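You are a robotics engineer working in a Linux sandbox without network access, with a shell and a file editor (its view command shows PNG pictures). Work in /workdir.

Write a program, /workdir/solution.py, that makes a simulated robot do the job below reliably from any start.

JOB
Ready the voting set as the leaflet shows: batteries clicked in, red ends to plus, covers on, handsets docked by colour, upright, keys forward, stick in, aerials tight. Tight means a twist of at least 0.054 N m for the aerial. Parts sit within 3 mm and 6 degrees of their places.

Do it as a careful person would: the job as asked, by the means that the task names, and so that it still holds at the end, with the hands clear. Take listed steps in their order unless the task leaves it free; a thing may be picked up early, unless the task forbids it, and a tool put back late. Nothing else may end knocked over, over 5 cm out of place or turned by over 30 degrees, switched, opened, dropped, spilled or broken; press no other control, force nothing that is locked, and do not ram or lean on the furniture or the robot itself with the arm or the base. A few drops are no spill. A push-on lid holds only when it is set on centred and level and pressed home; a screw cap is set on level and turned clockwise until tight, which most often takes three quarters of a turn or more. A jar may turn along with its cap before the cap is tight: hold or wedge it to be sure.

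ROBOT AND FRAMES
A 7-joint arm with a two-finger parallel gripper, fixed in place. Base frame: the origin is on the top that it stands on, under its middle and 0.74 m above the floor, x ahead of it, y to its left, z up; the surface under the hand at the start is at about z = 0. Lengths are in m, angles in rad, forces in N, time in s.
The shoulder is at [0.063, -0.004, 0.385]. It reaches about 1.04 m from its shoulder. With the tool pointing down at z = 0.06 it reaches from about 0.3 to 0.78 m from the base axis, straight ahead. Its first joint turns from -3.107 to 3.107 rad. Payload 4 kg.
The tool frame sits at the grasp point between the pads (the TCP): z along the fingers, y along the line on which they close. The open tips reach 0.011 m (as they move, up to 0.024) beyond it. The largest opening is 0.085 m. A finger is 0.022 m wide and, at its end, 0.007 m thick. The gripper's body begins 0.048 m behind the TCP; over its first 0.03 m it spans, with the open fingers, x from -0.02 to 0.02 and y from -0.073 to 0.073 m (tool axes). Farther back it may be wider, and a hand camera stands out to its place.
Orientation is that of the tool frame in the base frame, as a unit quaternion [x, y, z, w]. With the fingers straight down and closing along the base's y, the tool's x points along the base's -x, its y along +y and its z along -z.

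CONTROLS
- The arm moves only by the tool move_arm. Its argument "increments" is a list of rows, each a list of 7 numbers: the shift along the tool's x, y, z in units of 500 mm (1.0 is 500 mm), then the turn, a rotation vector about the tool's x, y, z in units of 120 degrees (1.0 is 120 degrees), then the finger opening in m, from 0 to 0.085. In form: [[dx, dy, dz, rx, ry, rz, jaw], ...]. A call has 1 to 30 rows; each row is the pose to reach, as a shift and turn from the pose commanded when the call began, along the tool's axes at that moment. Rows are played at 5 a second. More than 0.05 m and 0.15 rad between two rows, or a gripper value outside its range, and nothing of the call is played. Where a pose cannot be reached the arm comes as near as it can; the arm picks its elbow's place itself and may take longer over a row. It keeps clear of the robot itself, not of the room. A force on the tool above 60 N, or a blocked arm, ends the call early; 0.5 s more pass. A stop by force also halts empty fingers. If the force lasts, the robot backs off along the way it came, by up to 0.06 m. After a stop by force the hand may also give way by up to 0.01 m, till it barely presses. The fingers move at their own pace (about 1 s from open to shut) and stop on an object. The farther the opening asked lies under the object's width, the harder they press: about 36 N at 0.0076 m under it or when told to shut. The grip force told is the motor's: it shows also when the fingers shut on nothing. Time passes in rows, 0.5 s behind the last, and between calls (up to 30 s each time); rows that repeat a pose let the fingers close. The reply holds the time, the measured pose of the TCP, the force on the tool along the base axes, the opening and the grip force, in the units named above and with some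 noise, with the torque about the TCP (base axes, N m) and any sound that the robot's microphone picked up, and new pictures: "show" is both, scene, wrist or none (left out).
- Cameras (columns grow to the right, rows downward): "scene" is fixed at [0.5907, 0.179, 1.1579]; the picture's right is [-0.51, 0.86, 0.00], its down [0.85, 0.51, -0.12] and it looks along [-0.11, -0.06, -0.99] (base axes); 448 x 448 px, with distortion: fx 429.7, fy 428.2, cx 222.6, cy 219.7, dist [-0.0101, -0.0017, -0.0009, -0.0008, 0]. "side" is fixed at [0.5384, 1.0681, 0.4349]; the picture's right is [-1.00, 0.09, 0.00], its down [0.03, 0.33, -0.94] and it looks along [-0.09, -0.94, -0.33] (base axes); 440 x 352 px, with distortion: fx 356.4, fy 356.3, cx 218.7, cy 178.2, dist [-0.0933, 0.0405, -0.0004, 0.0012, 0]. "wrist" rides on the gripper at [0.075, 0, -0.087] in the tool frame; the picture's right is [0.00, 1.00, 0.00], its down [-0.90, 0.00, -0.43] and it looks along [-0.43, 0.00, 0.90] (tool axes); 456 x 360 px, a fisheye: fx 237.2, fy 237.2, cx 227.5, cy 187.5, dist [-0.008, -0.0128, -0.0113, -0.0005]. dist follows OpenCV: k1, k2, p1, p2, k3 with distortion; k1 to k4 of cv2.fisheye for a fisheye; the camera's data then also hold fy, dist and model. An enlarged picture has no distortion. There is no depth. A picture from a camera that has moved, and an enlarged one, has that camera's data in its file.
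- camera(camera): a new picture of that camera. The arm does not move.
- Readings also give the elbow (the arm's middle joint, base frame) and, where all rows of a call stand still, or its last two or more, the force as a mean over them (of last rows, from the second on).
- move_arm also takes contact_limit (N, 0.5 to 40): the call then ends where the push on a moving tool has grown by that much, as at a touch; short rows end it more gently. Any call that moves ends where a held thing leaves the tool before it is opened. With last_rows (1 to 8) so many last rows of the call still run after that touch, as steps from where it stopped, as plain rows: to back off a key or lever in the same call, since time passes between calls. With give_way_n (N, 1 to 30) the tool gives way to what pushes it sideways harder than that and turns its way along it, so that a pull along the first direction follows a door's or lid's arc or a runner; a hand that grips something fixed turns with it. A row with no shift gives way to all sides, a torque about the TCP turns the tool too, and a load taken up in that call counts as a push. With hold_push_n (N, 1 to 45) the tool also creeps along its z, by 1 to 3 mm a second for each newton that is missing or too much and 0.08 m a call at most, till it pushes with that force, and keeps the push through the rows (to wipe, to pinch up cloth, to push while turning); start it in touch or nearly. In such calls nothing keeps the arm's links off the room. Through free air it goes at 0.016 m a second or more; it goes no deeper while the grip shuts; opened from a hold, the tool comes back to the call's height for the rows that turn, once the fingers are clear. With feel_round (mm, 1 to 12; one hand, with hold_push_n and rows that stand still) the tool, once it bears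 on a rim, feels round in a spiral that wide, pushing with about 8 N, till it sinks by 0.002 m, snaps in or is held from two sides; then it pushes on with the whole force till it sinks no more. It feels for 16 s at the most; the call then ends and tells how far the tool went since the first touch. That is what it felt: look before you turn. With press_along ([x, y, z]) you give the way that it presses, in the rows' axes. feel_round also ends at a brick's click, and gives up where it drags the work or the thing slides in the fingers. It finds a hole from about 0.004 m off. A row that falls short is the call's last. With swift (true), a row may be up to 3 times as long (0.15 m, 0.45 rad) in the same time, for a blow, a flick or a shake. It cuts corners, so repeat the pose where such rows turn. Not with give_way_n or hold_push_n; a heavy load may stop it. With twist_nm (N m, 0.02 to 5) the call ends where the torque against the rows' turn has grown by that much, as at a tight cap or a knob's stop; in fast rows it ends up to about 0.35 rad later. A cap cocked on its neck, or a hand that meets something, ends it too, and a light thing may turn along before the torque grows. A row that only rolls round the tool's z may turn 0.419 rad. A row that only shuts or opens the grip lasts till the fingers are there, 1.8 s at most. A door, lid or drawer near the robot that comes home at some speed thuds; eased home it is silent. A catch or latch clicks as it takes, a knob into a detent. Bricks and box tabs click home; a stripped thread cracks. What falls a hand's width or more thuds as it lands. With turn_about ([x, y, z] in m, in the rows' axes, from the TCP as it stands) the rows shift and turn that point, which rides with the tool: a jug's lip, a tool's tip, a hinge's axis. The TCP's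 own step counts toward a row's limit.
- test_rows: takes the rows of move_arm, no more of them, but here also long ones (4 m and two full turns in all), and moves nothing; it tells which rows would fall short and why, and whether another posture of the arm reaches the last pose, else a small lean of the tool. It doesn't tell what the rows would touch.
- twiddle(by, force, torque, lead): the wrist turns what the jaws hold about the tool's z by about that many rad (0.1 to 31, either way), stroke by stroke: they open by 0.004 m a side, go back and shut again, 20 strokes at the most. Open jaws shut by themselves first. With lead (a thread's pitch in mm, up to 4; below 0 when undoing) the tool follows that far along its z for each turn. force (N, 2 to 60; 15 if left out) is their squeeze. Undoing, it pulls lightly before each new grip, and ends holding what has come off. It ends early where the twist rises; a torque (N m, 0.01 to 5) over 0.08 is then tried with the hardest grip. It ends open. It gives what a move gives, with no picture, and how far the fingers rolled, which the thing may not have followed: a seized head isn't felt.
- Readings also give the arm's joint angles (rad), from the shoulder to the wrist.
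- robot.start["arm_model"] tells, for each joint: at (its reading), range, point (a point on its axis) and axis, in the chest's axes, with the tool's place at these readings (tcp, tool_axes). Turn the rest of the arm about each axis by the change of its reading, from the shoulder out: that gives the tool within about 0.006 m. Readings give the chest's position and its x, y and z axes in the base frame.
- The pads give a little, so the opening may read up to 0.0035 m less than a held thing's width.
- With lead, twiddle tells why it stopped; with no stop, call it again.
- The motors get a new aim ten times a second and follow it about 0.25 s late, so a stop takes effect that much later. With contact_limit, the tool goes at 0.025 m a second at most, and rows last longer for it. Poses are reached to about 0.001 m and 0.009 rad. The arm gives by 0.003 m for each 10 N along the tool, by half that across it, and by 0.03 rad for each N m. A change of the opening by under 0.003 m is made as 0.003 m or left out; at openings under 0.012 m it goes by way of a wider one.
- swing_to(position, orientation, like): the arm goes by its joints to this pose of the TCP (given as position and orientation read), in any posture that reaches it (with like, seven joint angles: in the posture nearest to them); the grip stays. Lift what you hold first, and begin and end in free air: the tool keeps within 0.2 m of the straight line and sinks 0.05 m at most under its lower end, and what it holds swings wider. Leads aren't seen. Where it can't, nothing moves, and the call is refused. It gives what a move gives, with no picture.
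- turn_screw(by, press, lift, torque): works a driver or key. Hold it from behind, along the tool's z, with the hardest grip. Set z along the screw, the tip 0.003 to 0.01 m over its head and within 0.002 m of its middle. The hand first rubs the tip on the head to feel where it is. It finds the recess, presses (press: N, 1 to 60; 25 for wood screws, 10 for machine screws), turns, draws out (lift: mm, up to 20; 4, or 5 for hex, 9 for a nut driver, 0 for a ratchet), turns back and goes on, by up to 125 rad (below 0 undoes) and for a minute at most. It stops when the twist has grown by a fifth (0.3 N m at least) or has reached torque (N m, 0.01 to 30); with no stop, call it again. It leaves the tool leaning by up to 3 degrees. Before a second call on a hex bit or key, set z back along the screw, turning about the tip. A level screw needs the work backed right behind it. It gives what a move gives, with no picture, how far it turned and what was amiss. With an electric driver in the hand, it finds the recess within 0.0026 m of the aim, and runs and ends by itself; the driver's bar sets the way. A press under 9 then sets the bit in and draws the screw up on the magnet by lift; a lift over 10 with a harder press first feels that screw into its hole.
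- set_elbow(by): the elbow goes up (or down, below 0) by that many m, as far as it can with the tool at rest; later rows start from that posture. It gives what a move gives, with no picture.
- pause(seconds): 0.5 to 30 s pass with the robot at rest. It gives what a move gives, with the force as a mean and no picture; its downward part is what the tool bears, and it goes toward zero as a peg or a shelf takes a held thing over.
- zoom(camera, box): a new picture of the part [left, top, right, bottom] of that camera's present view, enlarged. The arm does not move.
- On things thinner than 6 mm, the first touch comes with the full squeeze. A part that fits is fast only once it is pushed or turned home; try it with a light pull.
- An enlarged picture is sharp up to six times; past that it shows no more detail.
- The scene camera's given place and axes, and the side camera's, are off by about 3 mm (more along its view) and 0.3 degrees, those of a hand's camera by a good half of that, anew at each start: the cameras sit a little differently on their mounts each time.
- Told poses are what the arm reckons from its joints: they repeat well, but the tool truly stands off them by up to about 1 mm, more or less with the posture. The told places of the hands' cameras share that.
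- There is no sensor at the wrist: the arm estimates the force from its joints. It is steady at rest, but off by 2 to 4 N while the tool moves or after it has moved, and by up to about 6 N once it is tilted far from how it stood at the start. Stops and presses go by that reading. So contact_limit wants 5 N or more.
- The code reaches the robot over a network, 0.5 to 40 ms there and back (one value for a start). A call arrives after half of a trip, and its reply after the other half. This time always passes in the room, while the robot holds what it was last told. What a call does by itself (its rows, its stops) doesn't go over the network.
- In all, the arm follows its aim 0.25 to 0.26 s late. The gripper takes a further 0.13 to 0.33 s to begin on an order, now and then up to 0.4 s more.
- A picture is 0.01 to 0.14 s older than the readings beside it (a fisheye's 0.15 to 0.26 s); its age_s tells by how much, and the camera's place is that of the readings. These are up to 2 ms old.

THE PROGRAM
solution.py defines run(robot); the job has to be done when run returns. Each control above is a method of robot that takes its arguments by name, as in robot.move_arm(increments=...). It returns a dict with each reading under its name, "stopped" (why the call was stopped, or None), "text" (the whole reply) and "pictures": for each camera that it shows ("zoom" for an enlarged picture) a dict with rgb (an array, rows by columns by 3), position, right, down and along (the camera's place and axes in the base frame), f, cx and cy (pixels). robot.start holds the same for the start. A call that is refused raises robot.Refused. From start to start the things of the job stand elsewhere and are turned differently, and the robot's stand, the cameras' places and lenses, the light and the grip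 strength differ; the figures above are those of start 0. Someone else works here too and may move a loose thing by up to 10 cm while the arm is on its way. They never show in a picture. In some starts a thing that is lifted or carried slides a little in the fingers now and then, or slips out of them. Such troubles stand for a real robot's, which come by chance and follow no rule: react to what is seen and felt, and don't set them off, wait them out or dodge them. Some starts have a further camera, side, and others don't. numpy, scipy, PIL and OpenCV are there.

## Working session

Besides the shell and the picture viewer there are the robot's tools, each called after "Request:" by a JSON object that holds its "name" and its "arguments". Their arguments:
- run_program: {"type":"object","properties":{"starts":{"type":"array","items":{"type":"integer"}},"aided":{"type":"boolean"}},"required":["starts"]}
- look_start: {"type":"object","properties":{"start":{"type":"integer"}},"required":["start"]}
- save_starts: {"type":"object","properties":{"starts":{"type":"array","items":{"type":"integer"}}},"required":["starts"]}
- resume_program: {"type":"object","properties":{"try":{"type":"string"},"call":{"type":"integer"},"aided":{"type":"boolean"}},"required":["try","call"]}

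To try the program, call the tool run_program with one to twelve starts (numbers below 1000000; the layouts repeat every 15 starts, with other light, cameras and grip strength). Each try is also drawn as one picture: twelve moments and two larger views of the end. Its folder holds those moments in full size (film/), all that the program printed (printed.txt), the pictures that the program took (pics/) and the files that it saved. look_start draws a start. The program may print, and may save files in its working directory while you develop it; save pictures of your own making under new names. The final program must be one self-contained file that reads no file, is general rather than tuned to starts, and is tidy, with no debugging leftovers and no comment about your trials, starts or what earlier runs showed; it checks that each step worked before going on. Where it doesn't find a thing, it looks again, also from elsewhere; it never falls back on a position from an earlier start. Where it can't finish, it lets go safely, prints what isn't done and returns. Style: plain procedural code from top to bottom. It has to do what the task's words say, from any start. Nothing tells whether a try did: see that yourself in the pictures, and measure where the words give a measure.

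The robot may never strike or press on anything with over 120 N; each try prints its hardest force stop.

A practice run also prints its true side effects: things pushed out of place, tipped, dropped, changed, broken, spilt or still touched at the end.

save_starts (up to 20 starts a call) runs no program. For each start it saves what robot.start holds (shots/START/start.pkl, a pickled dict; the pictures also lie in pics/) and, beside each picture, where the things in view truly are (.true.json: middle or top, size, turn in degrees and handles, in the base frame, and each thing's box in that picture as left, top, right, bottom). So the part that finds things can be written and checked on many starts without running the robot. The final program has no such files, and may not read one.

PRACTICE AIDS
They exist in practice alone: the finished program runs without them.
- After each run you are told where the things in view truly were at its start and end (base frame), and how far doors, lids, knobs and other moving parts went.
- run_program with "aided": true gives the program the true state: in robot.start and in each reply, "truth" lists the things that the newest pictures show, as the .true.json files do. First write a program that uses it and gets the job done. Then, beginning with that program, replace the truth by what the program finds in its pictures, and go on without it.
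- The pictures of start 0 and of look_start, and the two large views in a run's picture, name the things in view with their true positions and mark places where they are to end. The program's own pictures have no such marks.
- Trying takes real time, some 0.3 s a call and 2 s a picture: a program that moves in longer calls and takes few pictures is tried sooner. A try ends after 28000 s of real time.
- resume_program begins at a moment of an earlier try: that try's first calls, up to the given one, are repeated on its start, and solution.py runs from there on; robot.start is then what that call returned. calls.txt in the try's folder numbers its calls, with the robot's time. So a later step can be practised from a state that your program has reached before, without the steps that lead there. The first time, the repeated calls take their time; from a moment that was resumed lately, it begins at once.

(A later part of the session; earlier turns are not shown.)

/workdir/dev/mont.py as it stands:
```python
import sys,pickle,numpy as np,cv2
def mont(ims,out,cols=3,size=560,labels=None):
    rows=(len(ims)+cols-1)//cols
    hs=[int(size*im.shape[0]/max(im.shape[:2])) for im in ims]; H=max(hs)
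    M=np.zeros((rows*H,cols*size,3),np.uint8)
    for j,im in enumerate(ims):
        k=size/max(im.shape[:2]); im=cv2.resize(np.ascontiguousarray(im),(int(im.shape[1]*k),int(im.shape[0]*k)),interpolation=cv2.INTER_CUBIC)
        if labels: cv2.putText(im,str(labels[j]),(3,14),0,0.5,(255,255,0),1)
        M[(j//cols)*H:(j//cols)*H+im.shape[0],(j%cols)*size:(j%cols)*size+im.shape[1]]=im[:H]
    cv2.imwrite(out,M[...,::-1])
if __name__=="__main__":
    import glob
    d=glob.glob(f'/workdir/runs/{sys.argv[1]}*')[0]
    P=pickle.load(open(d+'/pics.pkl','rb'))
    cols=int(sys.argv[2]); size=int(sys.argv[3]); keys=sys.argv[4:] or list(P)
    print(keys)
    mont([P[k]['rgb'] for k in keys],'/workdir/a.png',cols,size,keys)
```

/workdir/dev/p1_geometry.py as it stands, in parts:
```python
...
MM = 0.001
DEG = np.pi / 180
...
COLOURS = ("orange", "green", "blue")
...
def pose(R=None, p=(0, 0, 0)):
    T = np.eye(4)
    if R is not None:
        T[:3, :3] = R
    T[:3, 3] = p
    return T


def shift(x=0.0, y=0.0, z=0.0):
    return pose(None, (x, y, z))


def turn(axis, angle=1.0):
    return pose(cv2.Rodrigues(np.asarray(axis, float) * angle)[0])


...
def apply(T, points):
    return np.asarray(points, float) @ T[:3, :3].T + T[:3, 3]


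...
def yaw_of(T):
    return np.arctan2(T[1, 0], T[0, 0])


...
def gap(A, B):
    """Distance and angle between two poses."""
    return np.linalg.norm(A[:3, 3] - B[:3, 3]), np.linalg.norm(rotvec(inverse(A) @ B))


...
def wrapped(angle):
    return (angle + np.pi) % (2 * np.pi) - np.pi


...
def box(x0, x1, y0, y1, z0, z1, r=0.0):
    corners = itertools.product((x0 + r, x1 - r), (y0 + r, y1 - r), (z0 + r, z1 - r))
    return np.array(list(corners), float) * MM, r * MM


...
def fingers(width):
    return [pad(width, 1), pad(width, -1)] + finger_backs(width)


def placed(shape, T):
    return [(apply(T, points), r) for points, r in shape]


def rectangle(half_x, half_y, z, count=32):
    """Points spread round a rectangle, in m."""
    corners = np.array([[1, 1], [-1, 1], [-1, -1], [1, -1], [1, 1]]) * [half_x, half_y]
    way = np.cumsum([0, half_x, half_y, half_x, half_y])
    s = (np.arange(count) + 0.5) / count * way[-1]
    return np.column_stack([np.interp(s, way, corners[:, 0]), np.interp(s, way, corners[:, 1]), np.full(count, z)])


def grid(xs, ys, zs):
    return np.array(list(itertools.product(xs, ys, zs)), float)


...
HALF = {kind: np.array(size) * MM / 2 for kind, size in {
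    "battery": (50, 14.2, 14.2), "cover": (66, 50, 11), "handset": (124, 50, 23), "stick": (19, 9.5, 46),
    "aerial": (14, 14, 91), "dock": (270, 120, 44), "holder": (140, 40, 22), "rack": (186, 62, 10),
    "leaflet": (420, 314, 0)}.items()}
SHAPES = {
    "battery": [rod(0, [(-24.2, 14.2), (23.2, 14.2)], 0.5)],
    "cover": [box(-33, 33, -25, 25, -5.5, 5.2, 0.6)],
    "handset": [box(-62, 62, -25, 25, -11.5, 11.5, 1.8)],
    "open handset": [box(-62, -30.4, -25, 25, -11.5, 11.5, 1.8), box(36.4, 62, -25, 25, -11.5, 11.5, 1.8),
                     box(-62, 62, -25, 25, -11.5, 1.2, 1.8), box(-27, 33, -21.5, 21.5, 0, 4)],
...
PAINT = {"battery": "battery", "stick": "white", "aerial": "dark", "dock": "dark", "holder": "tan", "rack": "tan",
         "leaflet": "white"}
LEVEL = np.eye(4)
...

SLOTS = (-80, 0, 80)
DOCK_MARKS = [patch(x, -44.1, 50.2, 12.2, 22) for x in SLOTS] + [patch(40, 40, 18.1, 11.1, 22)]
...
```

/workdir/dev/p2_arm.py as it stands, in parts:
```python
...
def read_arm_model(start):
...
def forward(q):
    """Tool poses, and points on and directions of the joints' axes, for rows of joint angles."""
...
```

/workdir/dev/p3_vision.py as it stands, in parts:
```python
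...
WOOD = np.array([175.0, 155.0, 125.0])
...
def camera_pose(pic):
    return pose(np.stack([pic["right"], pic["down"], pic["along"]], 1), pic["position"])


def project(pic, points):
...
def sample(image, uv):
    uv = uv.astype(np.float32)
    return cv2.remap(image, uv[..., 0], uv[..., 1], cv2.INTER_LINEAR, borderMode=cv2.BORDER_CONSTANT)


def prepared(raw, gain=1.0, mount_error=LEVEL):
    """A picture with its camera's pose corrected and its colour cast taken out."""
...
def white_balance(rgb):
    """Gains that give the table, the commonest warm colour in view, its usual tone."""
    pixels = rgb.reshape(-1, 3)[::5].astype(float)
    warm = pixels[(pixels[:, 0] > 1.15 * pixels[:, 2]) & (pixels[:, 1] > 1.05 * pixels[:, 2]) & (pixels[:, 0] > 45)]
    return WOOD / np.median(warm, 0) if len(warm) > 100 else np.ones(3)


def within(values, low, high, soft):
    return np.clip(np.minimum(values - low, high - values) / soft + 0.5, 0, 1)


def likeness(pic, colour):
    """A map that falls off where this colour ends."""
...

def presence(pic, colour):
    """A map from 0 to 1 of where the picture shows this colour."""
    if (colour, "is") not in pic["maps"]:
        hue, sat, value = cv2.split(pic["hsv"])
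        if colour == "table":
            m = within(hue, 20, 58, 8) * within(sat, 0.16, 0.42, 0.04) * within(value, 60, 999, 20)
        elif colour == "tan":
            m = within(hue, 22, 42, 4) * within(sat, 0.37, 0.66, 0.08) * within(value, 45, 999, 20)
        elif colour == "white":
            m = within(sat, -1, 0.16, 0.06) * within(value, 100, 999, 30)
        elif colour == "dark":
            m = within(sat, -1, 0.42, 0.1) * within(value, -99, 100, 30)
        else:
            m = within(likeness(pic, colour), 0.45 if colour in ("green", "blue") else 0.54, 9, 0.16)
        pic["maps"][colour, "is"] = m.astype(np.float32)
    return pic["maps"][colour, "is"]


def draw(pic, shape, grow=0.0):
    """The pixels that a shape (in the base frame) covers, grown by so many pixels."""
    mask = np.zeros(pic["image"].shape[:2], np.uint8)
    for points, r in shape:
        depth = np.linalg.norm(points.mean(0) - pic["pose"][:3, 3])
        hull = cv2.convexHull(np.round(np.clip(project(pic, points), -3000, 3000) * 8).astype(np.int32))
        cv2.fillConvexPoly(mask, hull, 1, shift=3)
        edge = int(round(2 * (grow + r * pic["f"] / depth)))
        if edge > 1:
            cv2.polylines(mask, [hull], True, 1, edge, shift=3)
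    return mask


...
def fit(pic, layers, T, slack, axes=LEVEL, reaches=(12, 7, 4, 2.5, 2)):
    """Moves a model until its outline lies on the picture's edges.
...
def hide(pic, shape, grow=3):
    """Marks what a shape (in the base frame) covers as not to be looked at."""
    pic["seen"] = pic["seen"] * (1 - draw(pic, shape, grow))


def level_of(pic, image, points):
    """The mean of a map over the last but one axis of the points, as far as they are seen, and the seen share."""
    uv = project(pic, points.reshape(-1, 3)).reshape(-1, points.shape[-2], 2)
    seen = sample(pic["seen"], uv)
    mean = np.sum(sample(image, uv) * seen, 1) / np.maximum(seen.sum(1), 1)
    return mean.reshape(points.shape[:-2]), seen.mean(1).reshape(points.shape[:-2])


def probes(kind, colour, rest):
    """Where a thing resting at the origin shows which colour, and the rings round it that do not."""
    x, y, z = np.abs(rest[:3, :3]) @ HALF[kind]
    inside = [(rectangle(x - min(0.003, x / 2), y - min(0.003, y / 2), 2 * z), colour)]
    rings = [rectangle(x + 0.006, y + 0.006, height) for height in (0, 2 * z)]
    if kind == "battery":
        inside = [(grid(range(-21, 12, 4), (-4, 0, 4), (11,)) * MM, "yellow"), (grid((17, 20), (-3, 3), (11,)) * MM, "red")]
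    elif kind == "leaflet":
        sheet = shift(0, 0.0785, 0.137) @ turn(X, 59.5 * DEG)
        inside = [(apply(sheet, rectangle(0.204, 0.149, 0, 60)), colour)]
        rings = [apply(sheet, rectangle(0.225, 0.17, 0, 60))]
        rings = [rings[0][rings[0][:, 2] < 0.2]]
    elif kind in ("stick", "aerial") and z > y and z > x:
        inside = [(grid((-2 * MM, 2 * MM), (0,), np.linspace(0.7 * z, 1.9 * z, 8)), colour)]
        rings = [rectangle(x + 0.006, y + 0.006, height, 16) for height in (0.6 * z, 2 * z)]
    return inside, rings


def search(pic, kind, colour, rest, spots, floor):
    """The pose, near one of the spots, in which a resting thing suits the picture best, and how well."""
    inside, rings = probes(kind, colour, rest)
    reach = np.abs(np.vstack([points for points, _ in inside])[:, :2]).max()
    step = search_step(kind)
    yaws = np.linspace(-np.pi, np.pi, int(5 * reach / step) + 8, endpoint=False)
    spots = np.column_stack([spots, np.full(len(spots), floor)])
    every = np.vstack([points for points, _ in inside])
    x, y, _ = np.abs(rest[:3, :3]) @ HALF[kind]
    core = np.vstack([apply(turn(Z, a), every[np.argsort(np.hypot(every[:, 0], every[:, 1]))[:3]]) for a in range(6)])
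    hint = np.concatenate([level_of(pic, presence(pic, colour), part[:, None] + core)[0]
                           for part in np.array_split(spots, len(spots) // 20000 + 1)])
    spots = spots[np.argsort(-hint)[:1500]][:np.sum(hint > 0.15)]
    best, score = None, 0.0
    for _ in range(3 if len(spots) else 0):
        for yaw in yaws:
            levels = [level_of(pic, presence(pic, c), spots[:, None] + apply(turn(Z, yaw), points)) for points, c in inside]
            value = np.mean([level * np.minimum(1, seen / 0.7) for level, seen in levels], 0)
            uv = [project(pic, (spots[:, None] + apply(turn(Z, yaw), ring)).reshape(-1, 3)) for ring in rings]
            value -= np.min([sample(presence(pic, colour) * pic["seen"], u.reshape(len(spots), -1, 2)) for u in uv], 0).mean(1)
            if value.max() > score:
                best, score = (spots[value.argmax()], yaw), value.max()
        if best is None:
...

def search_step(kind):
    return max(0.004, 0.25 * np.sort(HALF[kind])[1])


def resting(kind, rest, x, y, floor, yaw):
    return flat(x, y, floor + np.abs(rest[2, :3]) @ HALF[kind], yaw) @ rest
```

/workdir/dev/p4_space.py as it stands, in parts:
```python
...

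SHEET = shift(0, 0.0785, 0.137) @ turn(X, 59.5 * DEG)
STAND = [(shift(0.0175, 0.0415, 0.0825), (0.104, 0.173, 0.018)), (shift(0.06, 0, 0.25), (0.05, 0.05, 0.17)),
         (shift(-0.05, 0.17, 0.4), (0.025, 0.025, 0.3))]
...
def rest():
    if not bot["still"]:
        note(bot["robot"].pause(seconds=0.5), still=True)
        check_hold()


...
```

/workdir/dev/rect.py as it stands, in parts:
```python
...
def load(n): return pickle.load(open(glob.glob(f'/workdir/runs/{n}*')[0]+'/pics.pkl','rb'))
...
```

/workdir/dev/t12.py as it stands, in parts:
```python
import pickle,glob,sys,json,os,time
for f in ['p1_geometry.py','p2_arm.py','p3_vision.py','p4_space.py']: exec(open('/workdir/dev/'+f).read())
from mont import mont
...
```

View /workdir/a.png

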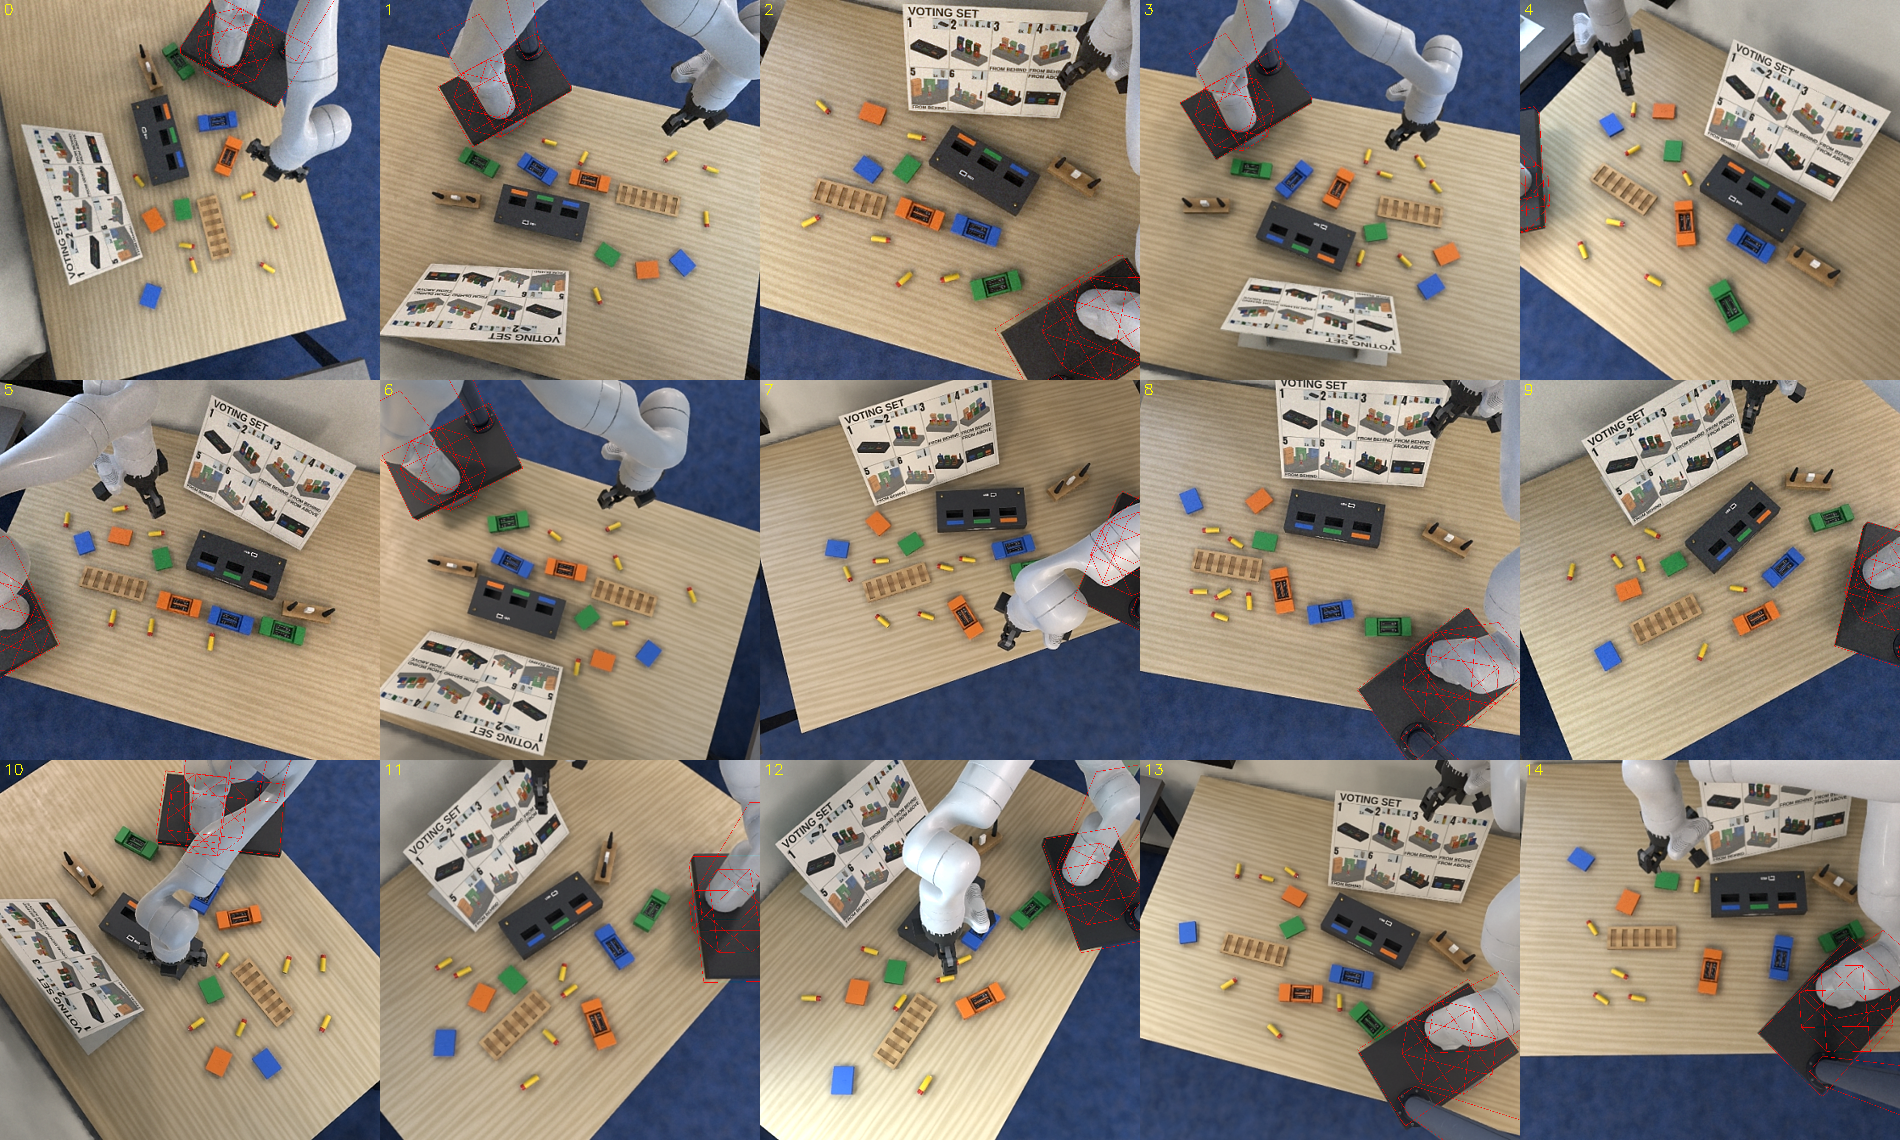

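```bash
cd /workdir/dev; python3 - <<'E'
s=open('p3_vision.py').read()
s=s.replace('''        sheet = shift(0, 0.0785, 0.137) @ turn(X, 59.5 * DEG)
        inside = [(apply(sheet, rectangle(0.204, 0.149, 0, 60)), colour)]
        rings = [apply(sheet, rectangle(0.225, 0.17, 0, 60))]
''','''        inside = [(apply(SHEET, rectangle(0.204, 0.149, 0, 60)), colour)]
        rings = [apply(SHEET, rectangle(0.225, 0.17, 0, 60))]
''')
open('p3_vision.py','w').write(s)
s=open('p4_space.py').read()
s=s.replace("SHEET = shift(0, 0.0785, 0.137) @ turn(X, 59.5 * DEG)\n","")
open('p4_space.py','w').write(s)
s=open('p1_geometry.py').read()
s=s.replace("SLOTS = (-80, 0, 80)","SHEET = shift(0, 0.0785, 0.137) @ turn(X, 59.5 * DEG)\nSLOTS = (-80, 0, 80)")
open('p1_geometry.py','w').write(s)
E
cat > t13.py <<'E'
import pickle,glob,sys,json,os,time
for f in ['p1_geometry.py','p2_arm.py','p3_vision.py','p4_space.py']: exec(open('/workdir/dev/'+f).read())
from mont import mont
def overview(raws):
    eye = np.array(raws[0]["position"])
    pitch = 0.0015
    xs, ys = np.meshgrid(np.arange(-0.3, 1.1, pitch), np.arange(0.8, -0.8, -pitch))
    ground = np.column_stack([xs.ravel(), ys.ravel(), np.zeros(xs.size)])
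    total, cover = 0, 0
    for raw in raws:
        uv = project(dict(raw, pose=camera_pose(raw)), ground).reshape(*xs.shape, 2)
        total = total + sample(raw["rgb"].astype(np.float32), uv)
        cover = cover + sample(np.ones(raw["rgb"].shape[:2], np.float32), uv)
    rgb = total / np.maximum(cover, 0.01)[..., None]
    view = dict(position=eye, right=X, down=-Y, along=-Z, f=eye[2] / pitch, rgb=rgb,
                cx=(eye[0] + 0.3) / pitch, cy=(0.8 - eye[1]) / pitch)
    gain = white_balance(rgb)
    table = presence(prepared(view, gain), "table")
    small = [cv2.resize(m, None, fx=0.1, fy=0.1, interpolation=cv2.INTER_AREA) for m in (rgb * np.float32(gain) * table[..., None], table)]
    light, weight = (cv2.GaussianBlur(m, (0, 0), 3) for m in small)
    light = cv2.resize((light + 0.01 * WOOD) / (weight[..., None] + 0.01), rgb.shape[1::-1])
    pic = prepared(view, gain * WOOD / light)
    pic["seen"] = (cover > 0.99).astype(np.float32)
    return pic
def arm_shape(q,tool,width):
    points=forward(q[None])[1][0]
    shape=[(np.array([[0.06,0,0.1],points[1]]),0.05),(points[[1,3]],0.06),(points[[3,5]],0.06),(np.array([points[5],apply(tool,[0,0,-0.1])]),0.052)]
    shape+=placed(fingers(width)+[box(30,105,-50,50,-185,-80),box(-70,-30,-20,20,-130,-80)],tool)
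    return shape+[(apply(T,grid((-1,1),(-1,1),(-1,1))*h),0.0) for T,h in STAND[:3]]
def truth(s):
    d={}
    for c in ('scene','side','wrist'):
        f=f'../shots/{s}/pics/000_{c}.true.json'
        if os.path.exists(f):
            for t in json.load(open(f))['things']: d[(t['name'],tuple(t['centre']))]=t
    return list(d.values())
if __name__=="__main__":
  ims=[]
  for s in sys.argv[1:]:
    t0=time.time()
    st=pickle.load(open(f'../shots/{s}/start.pkl','rb')); read_arm_model(st); pic=overview([st['pictures']['scene']])
    tool=pose(Rotation.from_quat(st["orientation"]).as_matrix(), st["position"])
    hide(pic,arm_shape(np.array(st['joint angles']),tool,0.085))
    im=np.clip(pic['image']*(0.5+0.5*pic['seen'][...,None]),0,255).astype(np.uint8)
    out=[]; TR=truth(s)
    for kind,colour in [('leaflet','white'),('dock','dark'),('rack','tan'),('holder','tan')]+[(k,c) for k in('handset','cover') for c in COLOURS]+[('battery','yellow')]*7:
        step=search_step(kind); spots=grid(np.arange(-0.2,1.05,step),np.arange(-0.75,0.75,step),(0,))[:,:2]
        T,sc=search(pic,kind,colour,LEVEL,spots,0.0)
        if T is None: out.append(f'{kind[:3]} none'); continue
        T,sh=fit(pic,[(SHAPES[kind],PAINT.get(kind,colour))],T,[0.005,0.005,0,0,0,0.1],reaches=(4,2.5,2))
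        c=[t for t in TR if kind in t['name'] and (kind!='battery' or t['name']=='battery') and (colour not in COLOURS or colour in t['name'])]
        e=''
        if c:
            t=min(c,key=lambda t:np.linalg.norm(T[:2,3]-t['centre'][:2])); e=f"{np.linalg.norm(T[:2,3]-t['centre'][:2])*1000:.0f}/{wrapped(2*(yaw_of(T)-t['yaw']*DEG))/2/DEG:.0f}"
        out.append(f'{kind[:3]} {sc:.2f} {e}')
        if sc>0.3:
            for P,r in placed(SHAPES[kind],T): cv2.polylines(im,[cv2.convexHull(project(pic,P).astype(np.int32))],True,(255,0,255),2)
            hide(pic,placed(SHAPES[kind],T))
    print(s,f'{time.time()-t0:.0f}s','|'.join(out))
    ims.append(im[130:-130,100:])
  mont(ims,'../a.png',5,380,sys.argv[1:])
E
rm -f ../a.png; python3 t13.py 0 1 2 3 4 5 6 7 8 9 10 11 12 13 14
```

```text
0 3s lea 0.58 |doc 0.98 6/-0|rac 0.70 |hol 0.65 |han 1.00 6/-1|han 0.55 481/66|han 0.78 775/6|cov 1.00 7/0|cov 0.49 466/27|cov 0.73 293/23|bat 0.90 8/-2|bat 0.84 8/-2|bat 0.77 8/2|bat 0.76 7/-0|bat 0.71 8/0|bat 0.73 7/-1|bat none
1 3s lea 0.71 |doc 0.93 4/-0|rac 0.61 |hol 0.77 |han 0.53 308/17|han 0.44 526/-7|han 0.67 630/0|cov 0.13 375/-43|cov 0.41 463/7|cov 0.99 4/-0|bat 0.94 3/1|bat 0.87 4/0|bat 0.90 4/2|bat 0.92 3/1|bat 0.87 4/1|bat 0.84 4/-1|bat none
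2 4s lea 0.42 |doc 0.95 13/1|rac 0.81 |hol 0.76 |han 1.00 15/1|han 0.69 14/-0|han 0.99 13/-0|cov 1.00 17/0|cov 0.78 15/1|cov 1.00 16/1|bat 0.95 19/0|bat 0.93 14/-2|bat 0.98 15/-0|bat 0.92 16/4|bat 0.89 18/0|bat 0.95 14/1|bat 0.29 380/-46
3 4s lea 0.89 |doc 0.88 4/-0|rac 0.62 |hol 0.71 |han 1.00 5/1|han 0.76 5/0|han 0.76 701/-77|cov 1.00 4/-0|cov 0.63 2/90|cov 0.98 5/-0|bat 0.83 5/1|bat 0.89 4/0|bat 0.73 5/0|bat 0.89 4/-0|bat 0.74 4/-0|bat 0.58 5/-2|bat none
4 3s lea 0.58 |doc 0.83 10/0|rac 0.71 |hol 0.75 |han 1.00 9/-1|han 0.69 9/-0|han 1.00 9/-0|cov 1.00 11/-1|cov 0.61 10/-0|cov 0.98 11/1|bat 0.93 13/-6|bat 0.84 9/2|bat 0.86 11/-1|bat 0.85 7/1|bat 0.74 9/0|bat 0.73 11/0|bat 0.27 413/-5
5 4s lea 0.58 |doc 1.00 5/0|rac 0.81 |hol 0.78 |han 1.00 5/0|han 0.79 4/-0|han 0.77 337/3|cov 1.00 5/-1|cov 0.77 4/0|cov 1.00 5/0|bat 0.95 4/0|bat 0.95 4/-0|bat 0.94 5/-1|bat 0.96 4/-2|bat 0.92 6/-2|bat 0.09 536/55|bat 0.09 536/55
6 3s lea 0.56 |doc 0.74 4/0|rac 0.82 |hol 0.78 |han 1.00 4/0|han 0.50 3/0|han 0.78 751/-82|cov 1.00 6/-0|cov 0.56 5/0|cov 0.99 5/-0|bat 0.93 6/0|bat 0.94 5/-1|bat 0.83 4/1|bat 0.79 5/0|bat 0.86 5/1|bat 0.74 5/-2|bat 0.22 381/65
7 4s lea 0.91 |doc 0.98 0/-0|rac 0.82 |hol 0.85 |han 1.00 0/-1|han 0.51 353/-73|han 1.00 0/1|cov 1.00 2/-1|cov 0.35 344/66|cov 1.00 2/-0|bat 0.97 2/-0|bat 0.95 1/1|bat 0.94 1/-1|bat 0.95 1/1|bat 0.93 1/0|bat 0.94 1/2|bat none
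8 3s lea 0.92 |doc 0.95 2/0|rac 0.62 |hol 0.75 |han 1.00 4/1|han 0.63 3/-1|han 0.67 377/-9|cov 1.00 4/-1|cov 0.77 4/0|cov 1.00 4/0|bat 0.92 4/1|bat 0.97 3/0|bat 0.94 4/2|bat 0.87 5/-1|bat 0.84 4/1|bat 0.81 2/-1|bat none
9 3s lea 1.00 |doc 1.00 4/-0|rac 0.83 |hol 0.70 |han 1.00 6/-1|han 0.64 454/13|han 0.77 759/75|cov 1.00 5/-0|cov 0.58 455/-13|cov 1.00 6/0|bat 0.97 5/-1|bat 0.92 5/1|bat 0.93 6/-1|bat 0.89 4/0|bat 0.95 6/2|bat 0.95 3/3|bat none
10 3s lea 0.89 |doc 0.51 544/-19|rac 0.77 |hol 0.69 |han 1.00 9/-0|han 0.63 16/8|han 0.83 703/-23|cov 1.00 9/0|cov 0.78 9/0|cov 1.00 9/-0|bat 0.96 9/-1|bat 0.94 9/-0|bat 0.93 9/-0|bat 0.96 9/-1|bat 0.92 6/-1|bat 0.94 6/-0|bat none
11 3s lea 0.96 |doc 1.00 11/-0|rac 0.76 |hol 0.85 |han 1.00 9/0|han 0.52 396/-9|han 0.80 704/18|cov 1.00 9/0|cov 0.39 416/-79|cov 1.00 10/-0|bat 0.91 8/-4|bat 0.97 10/1|bat 0.95 10/-2|bat 0.89 9/1|bat 0.95 9/2|bat 0.92 12/1|bat none
12 3s lea 0.91 |doc 0.17 187/-37|rac 0.72 |hol 0.53 |han 0.54 329/55|han 0.83 8/-1|han 0.76 656/78|cov 0.37 352/-53|cov 0.86 6/0|cov 0.82 1237/19|bat 0.98 6/1|bat 0.97 7/1|bat 0.94 6/1|bat 0.97 5/-0|bat 0.93 10/0|bat 0.47 10/6|bat none
13 4s lea 0.23 |doc 0.98 9/0|rac 0.85 |hol 0.80 |han 1.00 9/0|han 0.64 9/-0|han 0.98 8/-0|cov 1.00 10/-0|cov 0.60 9/1|cov 0.98 10/0|bat 0.90 10/-1|bat 0.92 8/-1|bat 0.94 8/0|bat 0.80 12/4|bat 0.89 8/-0|bat 0.74 10/-4|bat 0.27 445/-24
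14 3s lea 0.50 |doc 0.97 5/-0|rac 0.84 |hol 0.78 |han 1.00 4/0|han 0.63 6/-1|han 1.00 6/-0|cov 1.00 3/0|cov 0.65 11/82|cov 0.98 2/-0|bat 0.94 5/-0|bat 0.78 6/2|bat 0.70 5/0|bat 0.70 4/1|bat 0.41 3/-6|bat none|bat none
```

View /workdir/a.png

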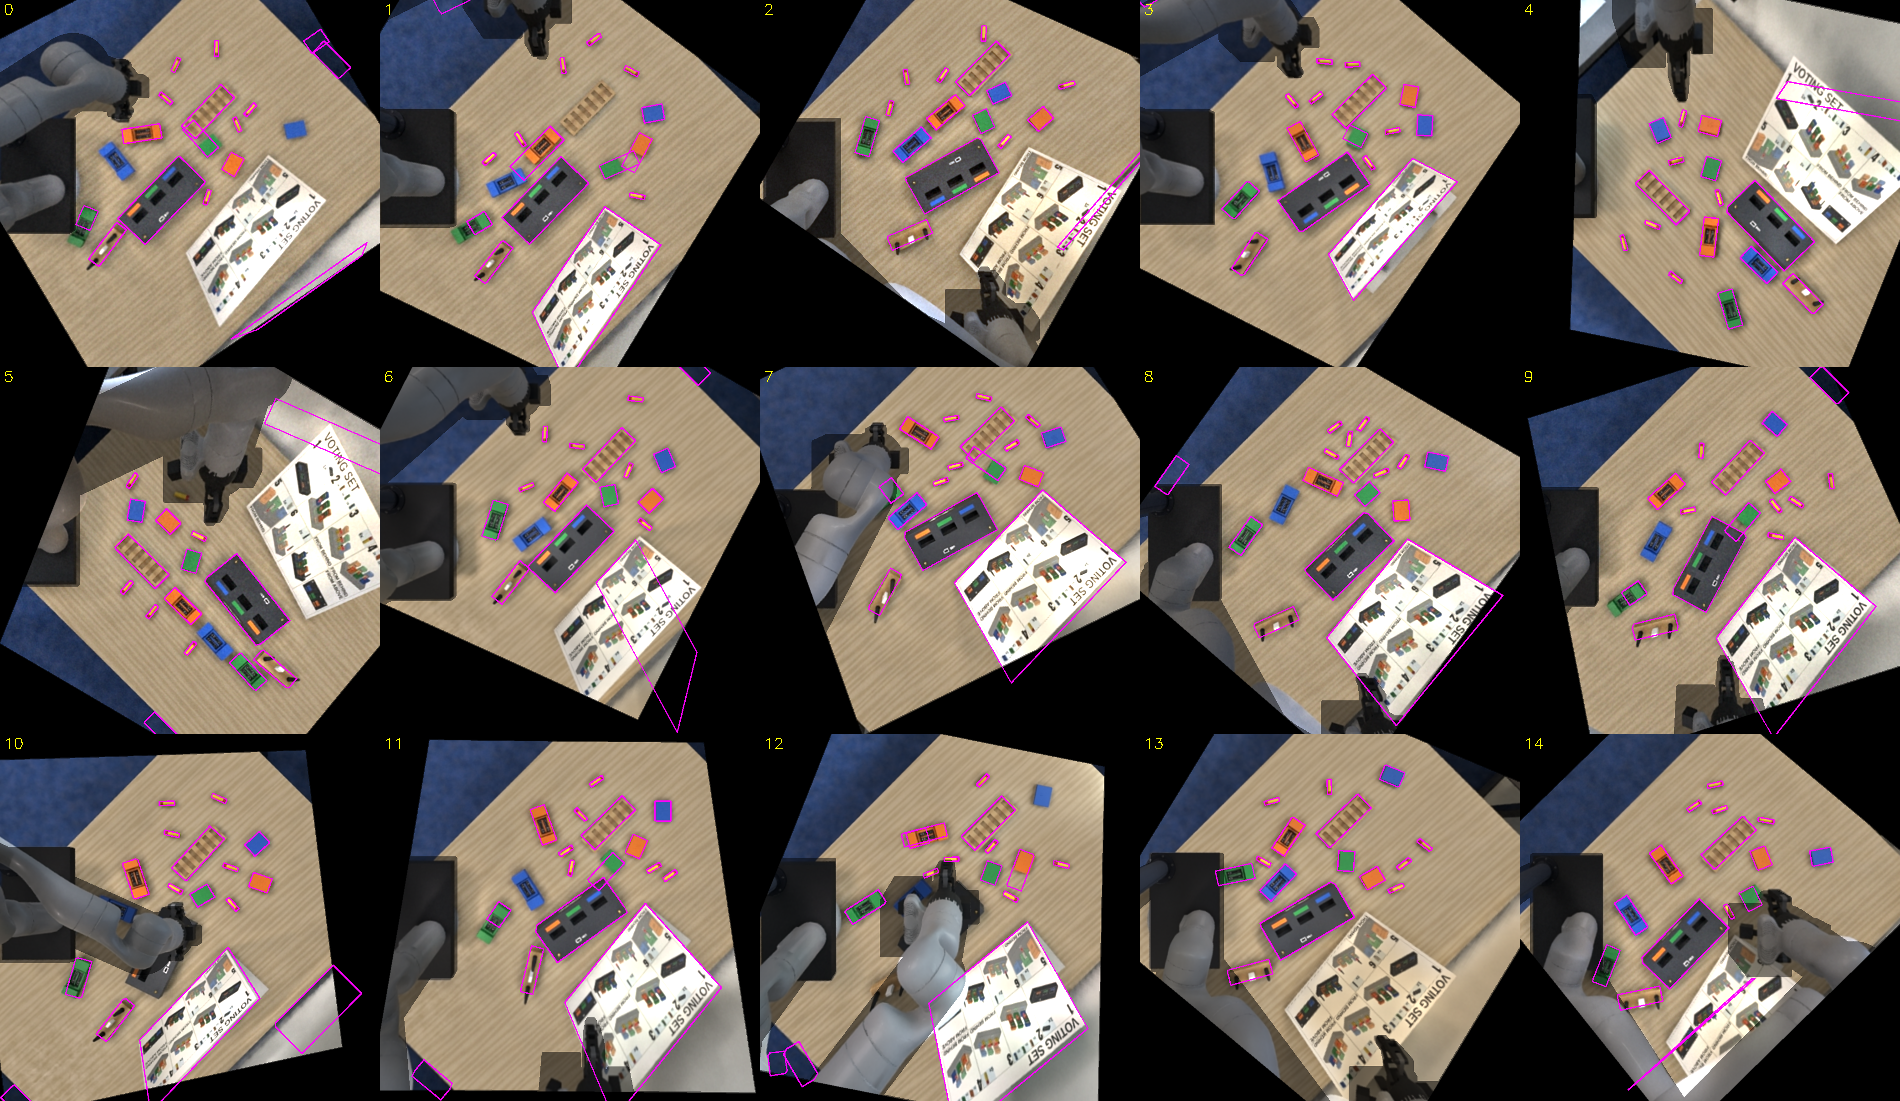

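```bash
cd /workdir/dev; python3 - <<'E'
s=open('p3_vision.py').read()
a=s.index('def presence'); b=s.index('def draw')
s=s[:a]+'''def disc(radius):
    return cv2.getStructuringElement(cv2.MORPH_ELLIPSE, (2 * radius + 1, 2 * radius + 1))


def presence(pic, colour):
    """A map from 0 to 1 of where the picture shows this colour."""
    if (colour, "is") not in pic["maps"]:
        hue, sat, value = cv2.split(pic["hsv"])
        if colour == "table":
            m = within(hue, 20, 58, 8) * within(sat, 0.16, 0.42, 0.04) * within(value, 60, 999, 20)
        elif colour == "tan":
            m = within(hue, 22, 42, 4) * within(sat, 0.37, 0.66, 0.08) * within(value, 45, 999, 20)
        elif colour == "white":
            m = within(sat, -1, 0.18, 0.06) * within(value, 90, 999, 30)
        elif colour == "dark":
            m = within(sat, -1, 0.42, 0.1) * within(value, -99, 105, 30)
        elif colour == "print":
            paper = cv2.morphologyEx(pic["image"][..., 2], cv2.MORPH_CLOSE, disc(12))
            marks = (pic["image"][..., 2] < 0.8 * paper) & (sat < 0.3) & (paper > 110) & (pic["seen"] > 0)
            m = cv2.morphologyEx(marks.astype(np.uint8), cv2.MORPH_CLOSE, disc(28))
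        else:
            m = within(likeness(pic, colour), {"green": 0.33, "blue": 0.42}.get(colour, 0.52), 9, 0.16)
        pic["maps"][colour, "is"] = m.astype(np.float32)
    return pic["maps"][colour, "is"]


'''+s[b:]
a=s.index('def probes'); b=s.index('def search_step')
s=s[:a]+'''def probes(kind, colour, rest):
    """Where a thing resting at the origin shows which colour, and the rings round it that do not."""
    x, y, z = np.abs(rest[:3, :3]) @ HALF[kind]
    inside = [(rectangle(x - min(0.003, x / 2), y - min(0.003, y / 2), 2 * z), colour)]
    rings = [rectangle(x + 0.006, y + 0.006, level) for level in (0, 2 * z)]
    if kind == "battery":
        inside = [(grid(range(-21, 12, 4), (-4, 0, 4), (11,)) * MM, "yellow"),
                  (grid((17, 20), (-3, 3), (11,)) * MM, "red")]
    elif kind == "leaflet":
        inside = [(apply(SHEET, grid(range(-180, 181, 40), range(-130, 131, 37), (0,)) * MM), colour)]
        rings = [apply(SHEET, rectangle(0.215, 0.162, 0, 60))]
    elif kind in ("stick", "aerial") and z > y and z > x:
        inside = [(grid((-2 * MM, 2 * MM), (0,), np.linspace(0.7 * z, 1.9 * z, 8)), colour)]
        rings = [rectangle(x + 0.006, y + 0.006, level, 16) for level in (0.6 * z, 2 * z)]
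    return inside, rings


def match(pic, colour, inside, rings, spots, yaw):
    """How well the picture shows a thing, given by its probes, at each spot."""
    levels = [level_of(pic, presence(pic, c), spots[:, None] + apply(turn(Z, yaw), points)) for points, c in inside]
    beyond = []
    for ring in rings:
        uv = project(pic, (spots[:, None] + apply(turn(Z, yaw), ring)).reshape(-1, 3)).reshape(len(spots), -1, 2)
        beyond.append(sample(presence(pic, colour), uv) * sample(pic["seen"], uv))
    return np.mean([level * np.minimum(1, seen / 0.7) for level, seen in levels], 0) - np.min(beyond, 0).mean(1)


def search(pic, kind, colour, rest, spots):
    """The pose, near one of the spots, in which a resting thing suits the picture best, and how well."""
    inside, rings = probes(kind, colour, rest)
    points, step = inside[0][0], search_step(kind)
    yaws = np.linspace(-np.pi, np.pi, int(5 * np.abs(points[:, :2]).max() / step) + 8, endpoint=False)
    cloud = np.array([apply(turn(Z, 2.4 * k), point) for k, point in enumerate(points[:32])])
    hint = np.concatenate([np.prod(level_of(pic, presence(pic, colour), part[:, None] + cloud), 0)
                           for part in np.array_split(spots, len(spots) // 20000 + 1)])
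    spots = spots[np.argsort(-hint)[:min(2000, np.sum(hint > 0.08))]]
    best, score = None, 0.0
    for _ in range(3 if len(spots) else 0):
        for yaw in yaws:
            value = match(pic, colour, inside, rings, spots, yaw)
            if kind == "leaflet":
                value -= spots @ turn(Z, yaw)[:3, 1] < 0.1
            if value.max() > score:
                best, score = (spots[value.argmax()], yaw), value.max()
        if best is None:
            break
        step /= 2.5
        spots = best[0] + grid(range(-2, 3), range(-2, 3), (0,)) * step
        yaws = best[1] + np.arange(-2, 3) * (yaws[1] - yaws[0]) / 2.5
    return (None, 0.0) if best is None else (resting(kind, rest, *best[0], best[1]), score)


'''+s[b:]
s=s.replace("return max(0.004, 0.25 * np.sort(HALF[kind])[1])","return float(np.clip(0.25 * np.sort(HALF[kind])[1], 0.004, 0.015))")
open('p3_vision.py','w').write(s)
s=open('t13.py').read()
s=s.replace("('leaflet','white')","('leaflet','print')").replace("(0,))[:,:2]","(0,)); spots=spots[sample(pic['table'],project(pic,spots)[:,None].reshape(-1,len(np.arange(-0.75,0.75,step)),2)).ravel()>0.5]").replace("spots,0.0)","spots)")
s=s.replace('''    pic["seen"] = (cover > 0.99).astype(np.float32)
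''','''    pic["seen"] = (cover > 0.99).astype(np.float32)
    wood = cv2.morphologyEx((table > 0.5).astype(np.uint8), cv2.MORPH_OPEN, disc(4))
    _, labels, stats, _ = cv2.connectedComponentsWithStats(wood)
    large = np.flatnonzero(stats[:, 4] > 0.1 * stats[1:, 4].max())[1:]
    hull = cv2.convexHull(cv2.findNonZero(np.isin(labels, large).astype(np.uint8)))
    pic["table"] = cv2.fillConvexPoly(np.zeros_like(table), hull, 1)
''')
s=s.replace("T,sh=fit(pic,[(SHAPES[kind],PAINT.get(kind,colour))],T,[0.005,0.005,0,0,0,0.1],reaches=(4,2.5,2))","T0=T; T,sh=fit(pic,[(SHAPES[kind],PAINT.get(kind,colour))],T,[0.005,0.005,0,0,0,0.1] if kind!='leaflet' else [0.02,0.02,0,0,0,0.1],reaches=(4,2.5,2) if kind!='leaflet' else (16,10,6,3))")
s=s.replace("        out.append(f'{kind[:3]} {sc:.2f} {e}')","        if kind=='leaflet': e=f'{sh:.2f} {gap(T0,T)[0]*1000:.0f} y{yaw_of(T)/DEG:.0f}'; im[presence(pic,'print')>0.5,0]=120\n        out.append(f'{kind[:3]} {sc:.2f} {e}')")
s=s.replace("    out=[]; TR","    im[pic['table']<0.5]//=2; out=[]; TR")
open('t13.py','w').write(s)
E
rm -f ../a.png; python3 t13.py 0 1 2 3 4 5 6 7 8 9 10 11 12 13 14 | sed 's/|bat 0\.[6-9][^|]*//g'
```

```text
0 5s lea 0.87 0.68 15 y-130|doc 0.99 6/-0|rac 0.70 |hol 0.65 |han 1.00 6/-1|han 0.89 6/-1|han 0.99 6/-1|cov 1.00 7/0|cov 0.98 8/1|cov 1.00 8/0|bat none
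1 4s lea 0.77 0.47 16 y-124|doc 0.98 4/-0|rac 0.61 |hol 0.77 |han 0.53 308/17|han 0.95 4/0|han 0.99 4/-0|cov 0.16 395/47|cov 0.99 4/-1|cov 1.00 4/-0|bat none
2 5s lea 0.87 0.33 13 y-125|doc 0.98 13/1|rac 0.81 |hol 0.76 |han 1.00 15/1|han 1.00 14/-0|han 1.00 13/-0|cov 1.00 17/0|cov 1.00 15/1|cov 1.00 16/1|bat none
3 5s lea 0.68 0.57 12 y-131|doc 1.00 4/-0|rac 0.62 |hol 0.71 |han 1.00 5/1|han 0.99 5/0|han 0.99 5/-0|cov 1.00 4/-0|cov 0.99 6/1|cov 0.99 5/-0|bat none
4 5s lea 0.88 0.12 5 y-48|doc 0.88 9/0|rac 0.71 |hol 0.75 |han 1.00 9/-1|han 1.00 9/-0|han 1.00 9/-0|cov 1.00 11/-0|cov 0.99 10/-0|cov 0.99 11/1|bat none
5 4s lea 0.88 0.66 23 y-62|doc 1.00 5/0|rac 0.81 |hol 0.78 |han 1.00 5/0|han 1.00 4/-0|han 1.00 4/-0|cov 1.00 5/-1|cov 1.00 4/0|cov 1.00 5/0|bat none|bat none
6 5s lea 0.84 0.53 13 y-132|doc 0.87 4/0|rac 0.82 |hol 0.78 |han 1.00 4/0|han 0.97 3/0|han 0.98 3/0|cov 1.00 6/0|cov 0.98 5/1|cov 0.99 5/-0|bat none
7 5s lea 0.90 0.24 18 y-130|doc 1.00 0/-0|rac 0.82 |hol 0.85 |han 1.00 0/-1|han 0.56 351/22|han 1.00 0/1|cov 1.00 2/-1|cov 0.44 347/-21|cov 1.00 2/-0|bat none
8 5s lea 0.84 0.98 26 y-129|doc 0.99 2/0|rac 0.62 |hol 0.75 |han 1.00 4/1|han 1.00 3/-1|han 1.00 3/-0|cov 1.00 4/-0|cov 1.00 4/-0|cov 1.00 4/0|bat none
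9 5s lea 0.91 0.22 20 y-128|doc 1.00 4/-0|rac 0.83 |hol 0.70 |han 1.00 6/-1|han 0.95 4/-1|han 1.00 5/-0|cov 1.00 5/0|cov 1.00 4/0|cov 1.00 6/0|bat none
10 4s lea 0.81 0.67 24 y-134|doc 0.60 18/-0|rac 0.77 |hol 0.69 |han 1.00 9/-0|han 0.96 10/1|han 0.52 489/65|cov 1.00 9/0|cov 1.00 9/0|cov 0.39 1116/-33|bat none
11 5s lea 0.90 0.16 7 y-129|doc 1.00 11/-0|rac 0.76 |hol 0.85 |han 1.00 9/0|han 0.90 10/0|han 1.00 10/-0|cov 1.00 9/0|cov 1.00 9/-0|cov 1.00 10/-0|bat none
12 4s lea 0.94 0.27 33 y-142|doc 0.16 193/-45|rac 0.72 |hol 0.53 |han 0.55 329/55|han 1.00 8/-0|han 0.59 652/-51|cov 0.40 309/-55|cov 1.00 6/0|cov 1.00 5/0|bat 0.48 5/8|bat none
13 5s lea 0.93 0.72 19 y-129|doc 0.99 9/0|rac 0.85 |hol 0.80 |han 1.00 9/0|han 0.99 9/-0|han 0.99 8/-0|cov 1.00 10/-0|cov 0.99 9/1|cov 1.00 10/0|bat none
14 5s lea 0.81 0.15 14 y-106|doc 0.99 5/0|rac 0.84 |hol 0.78 |han 1.00 4/0|han 0.79 6/-1|han 1.00 6/-0|cov 1.00 3/0|cov 0.96 4/1|cov 0.99 2/-0|bat 0.43 3/-8|bat none|bat none
```

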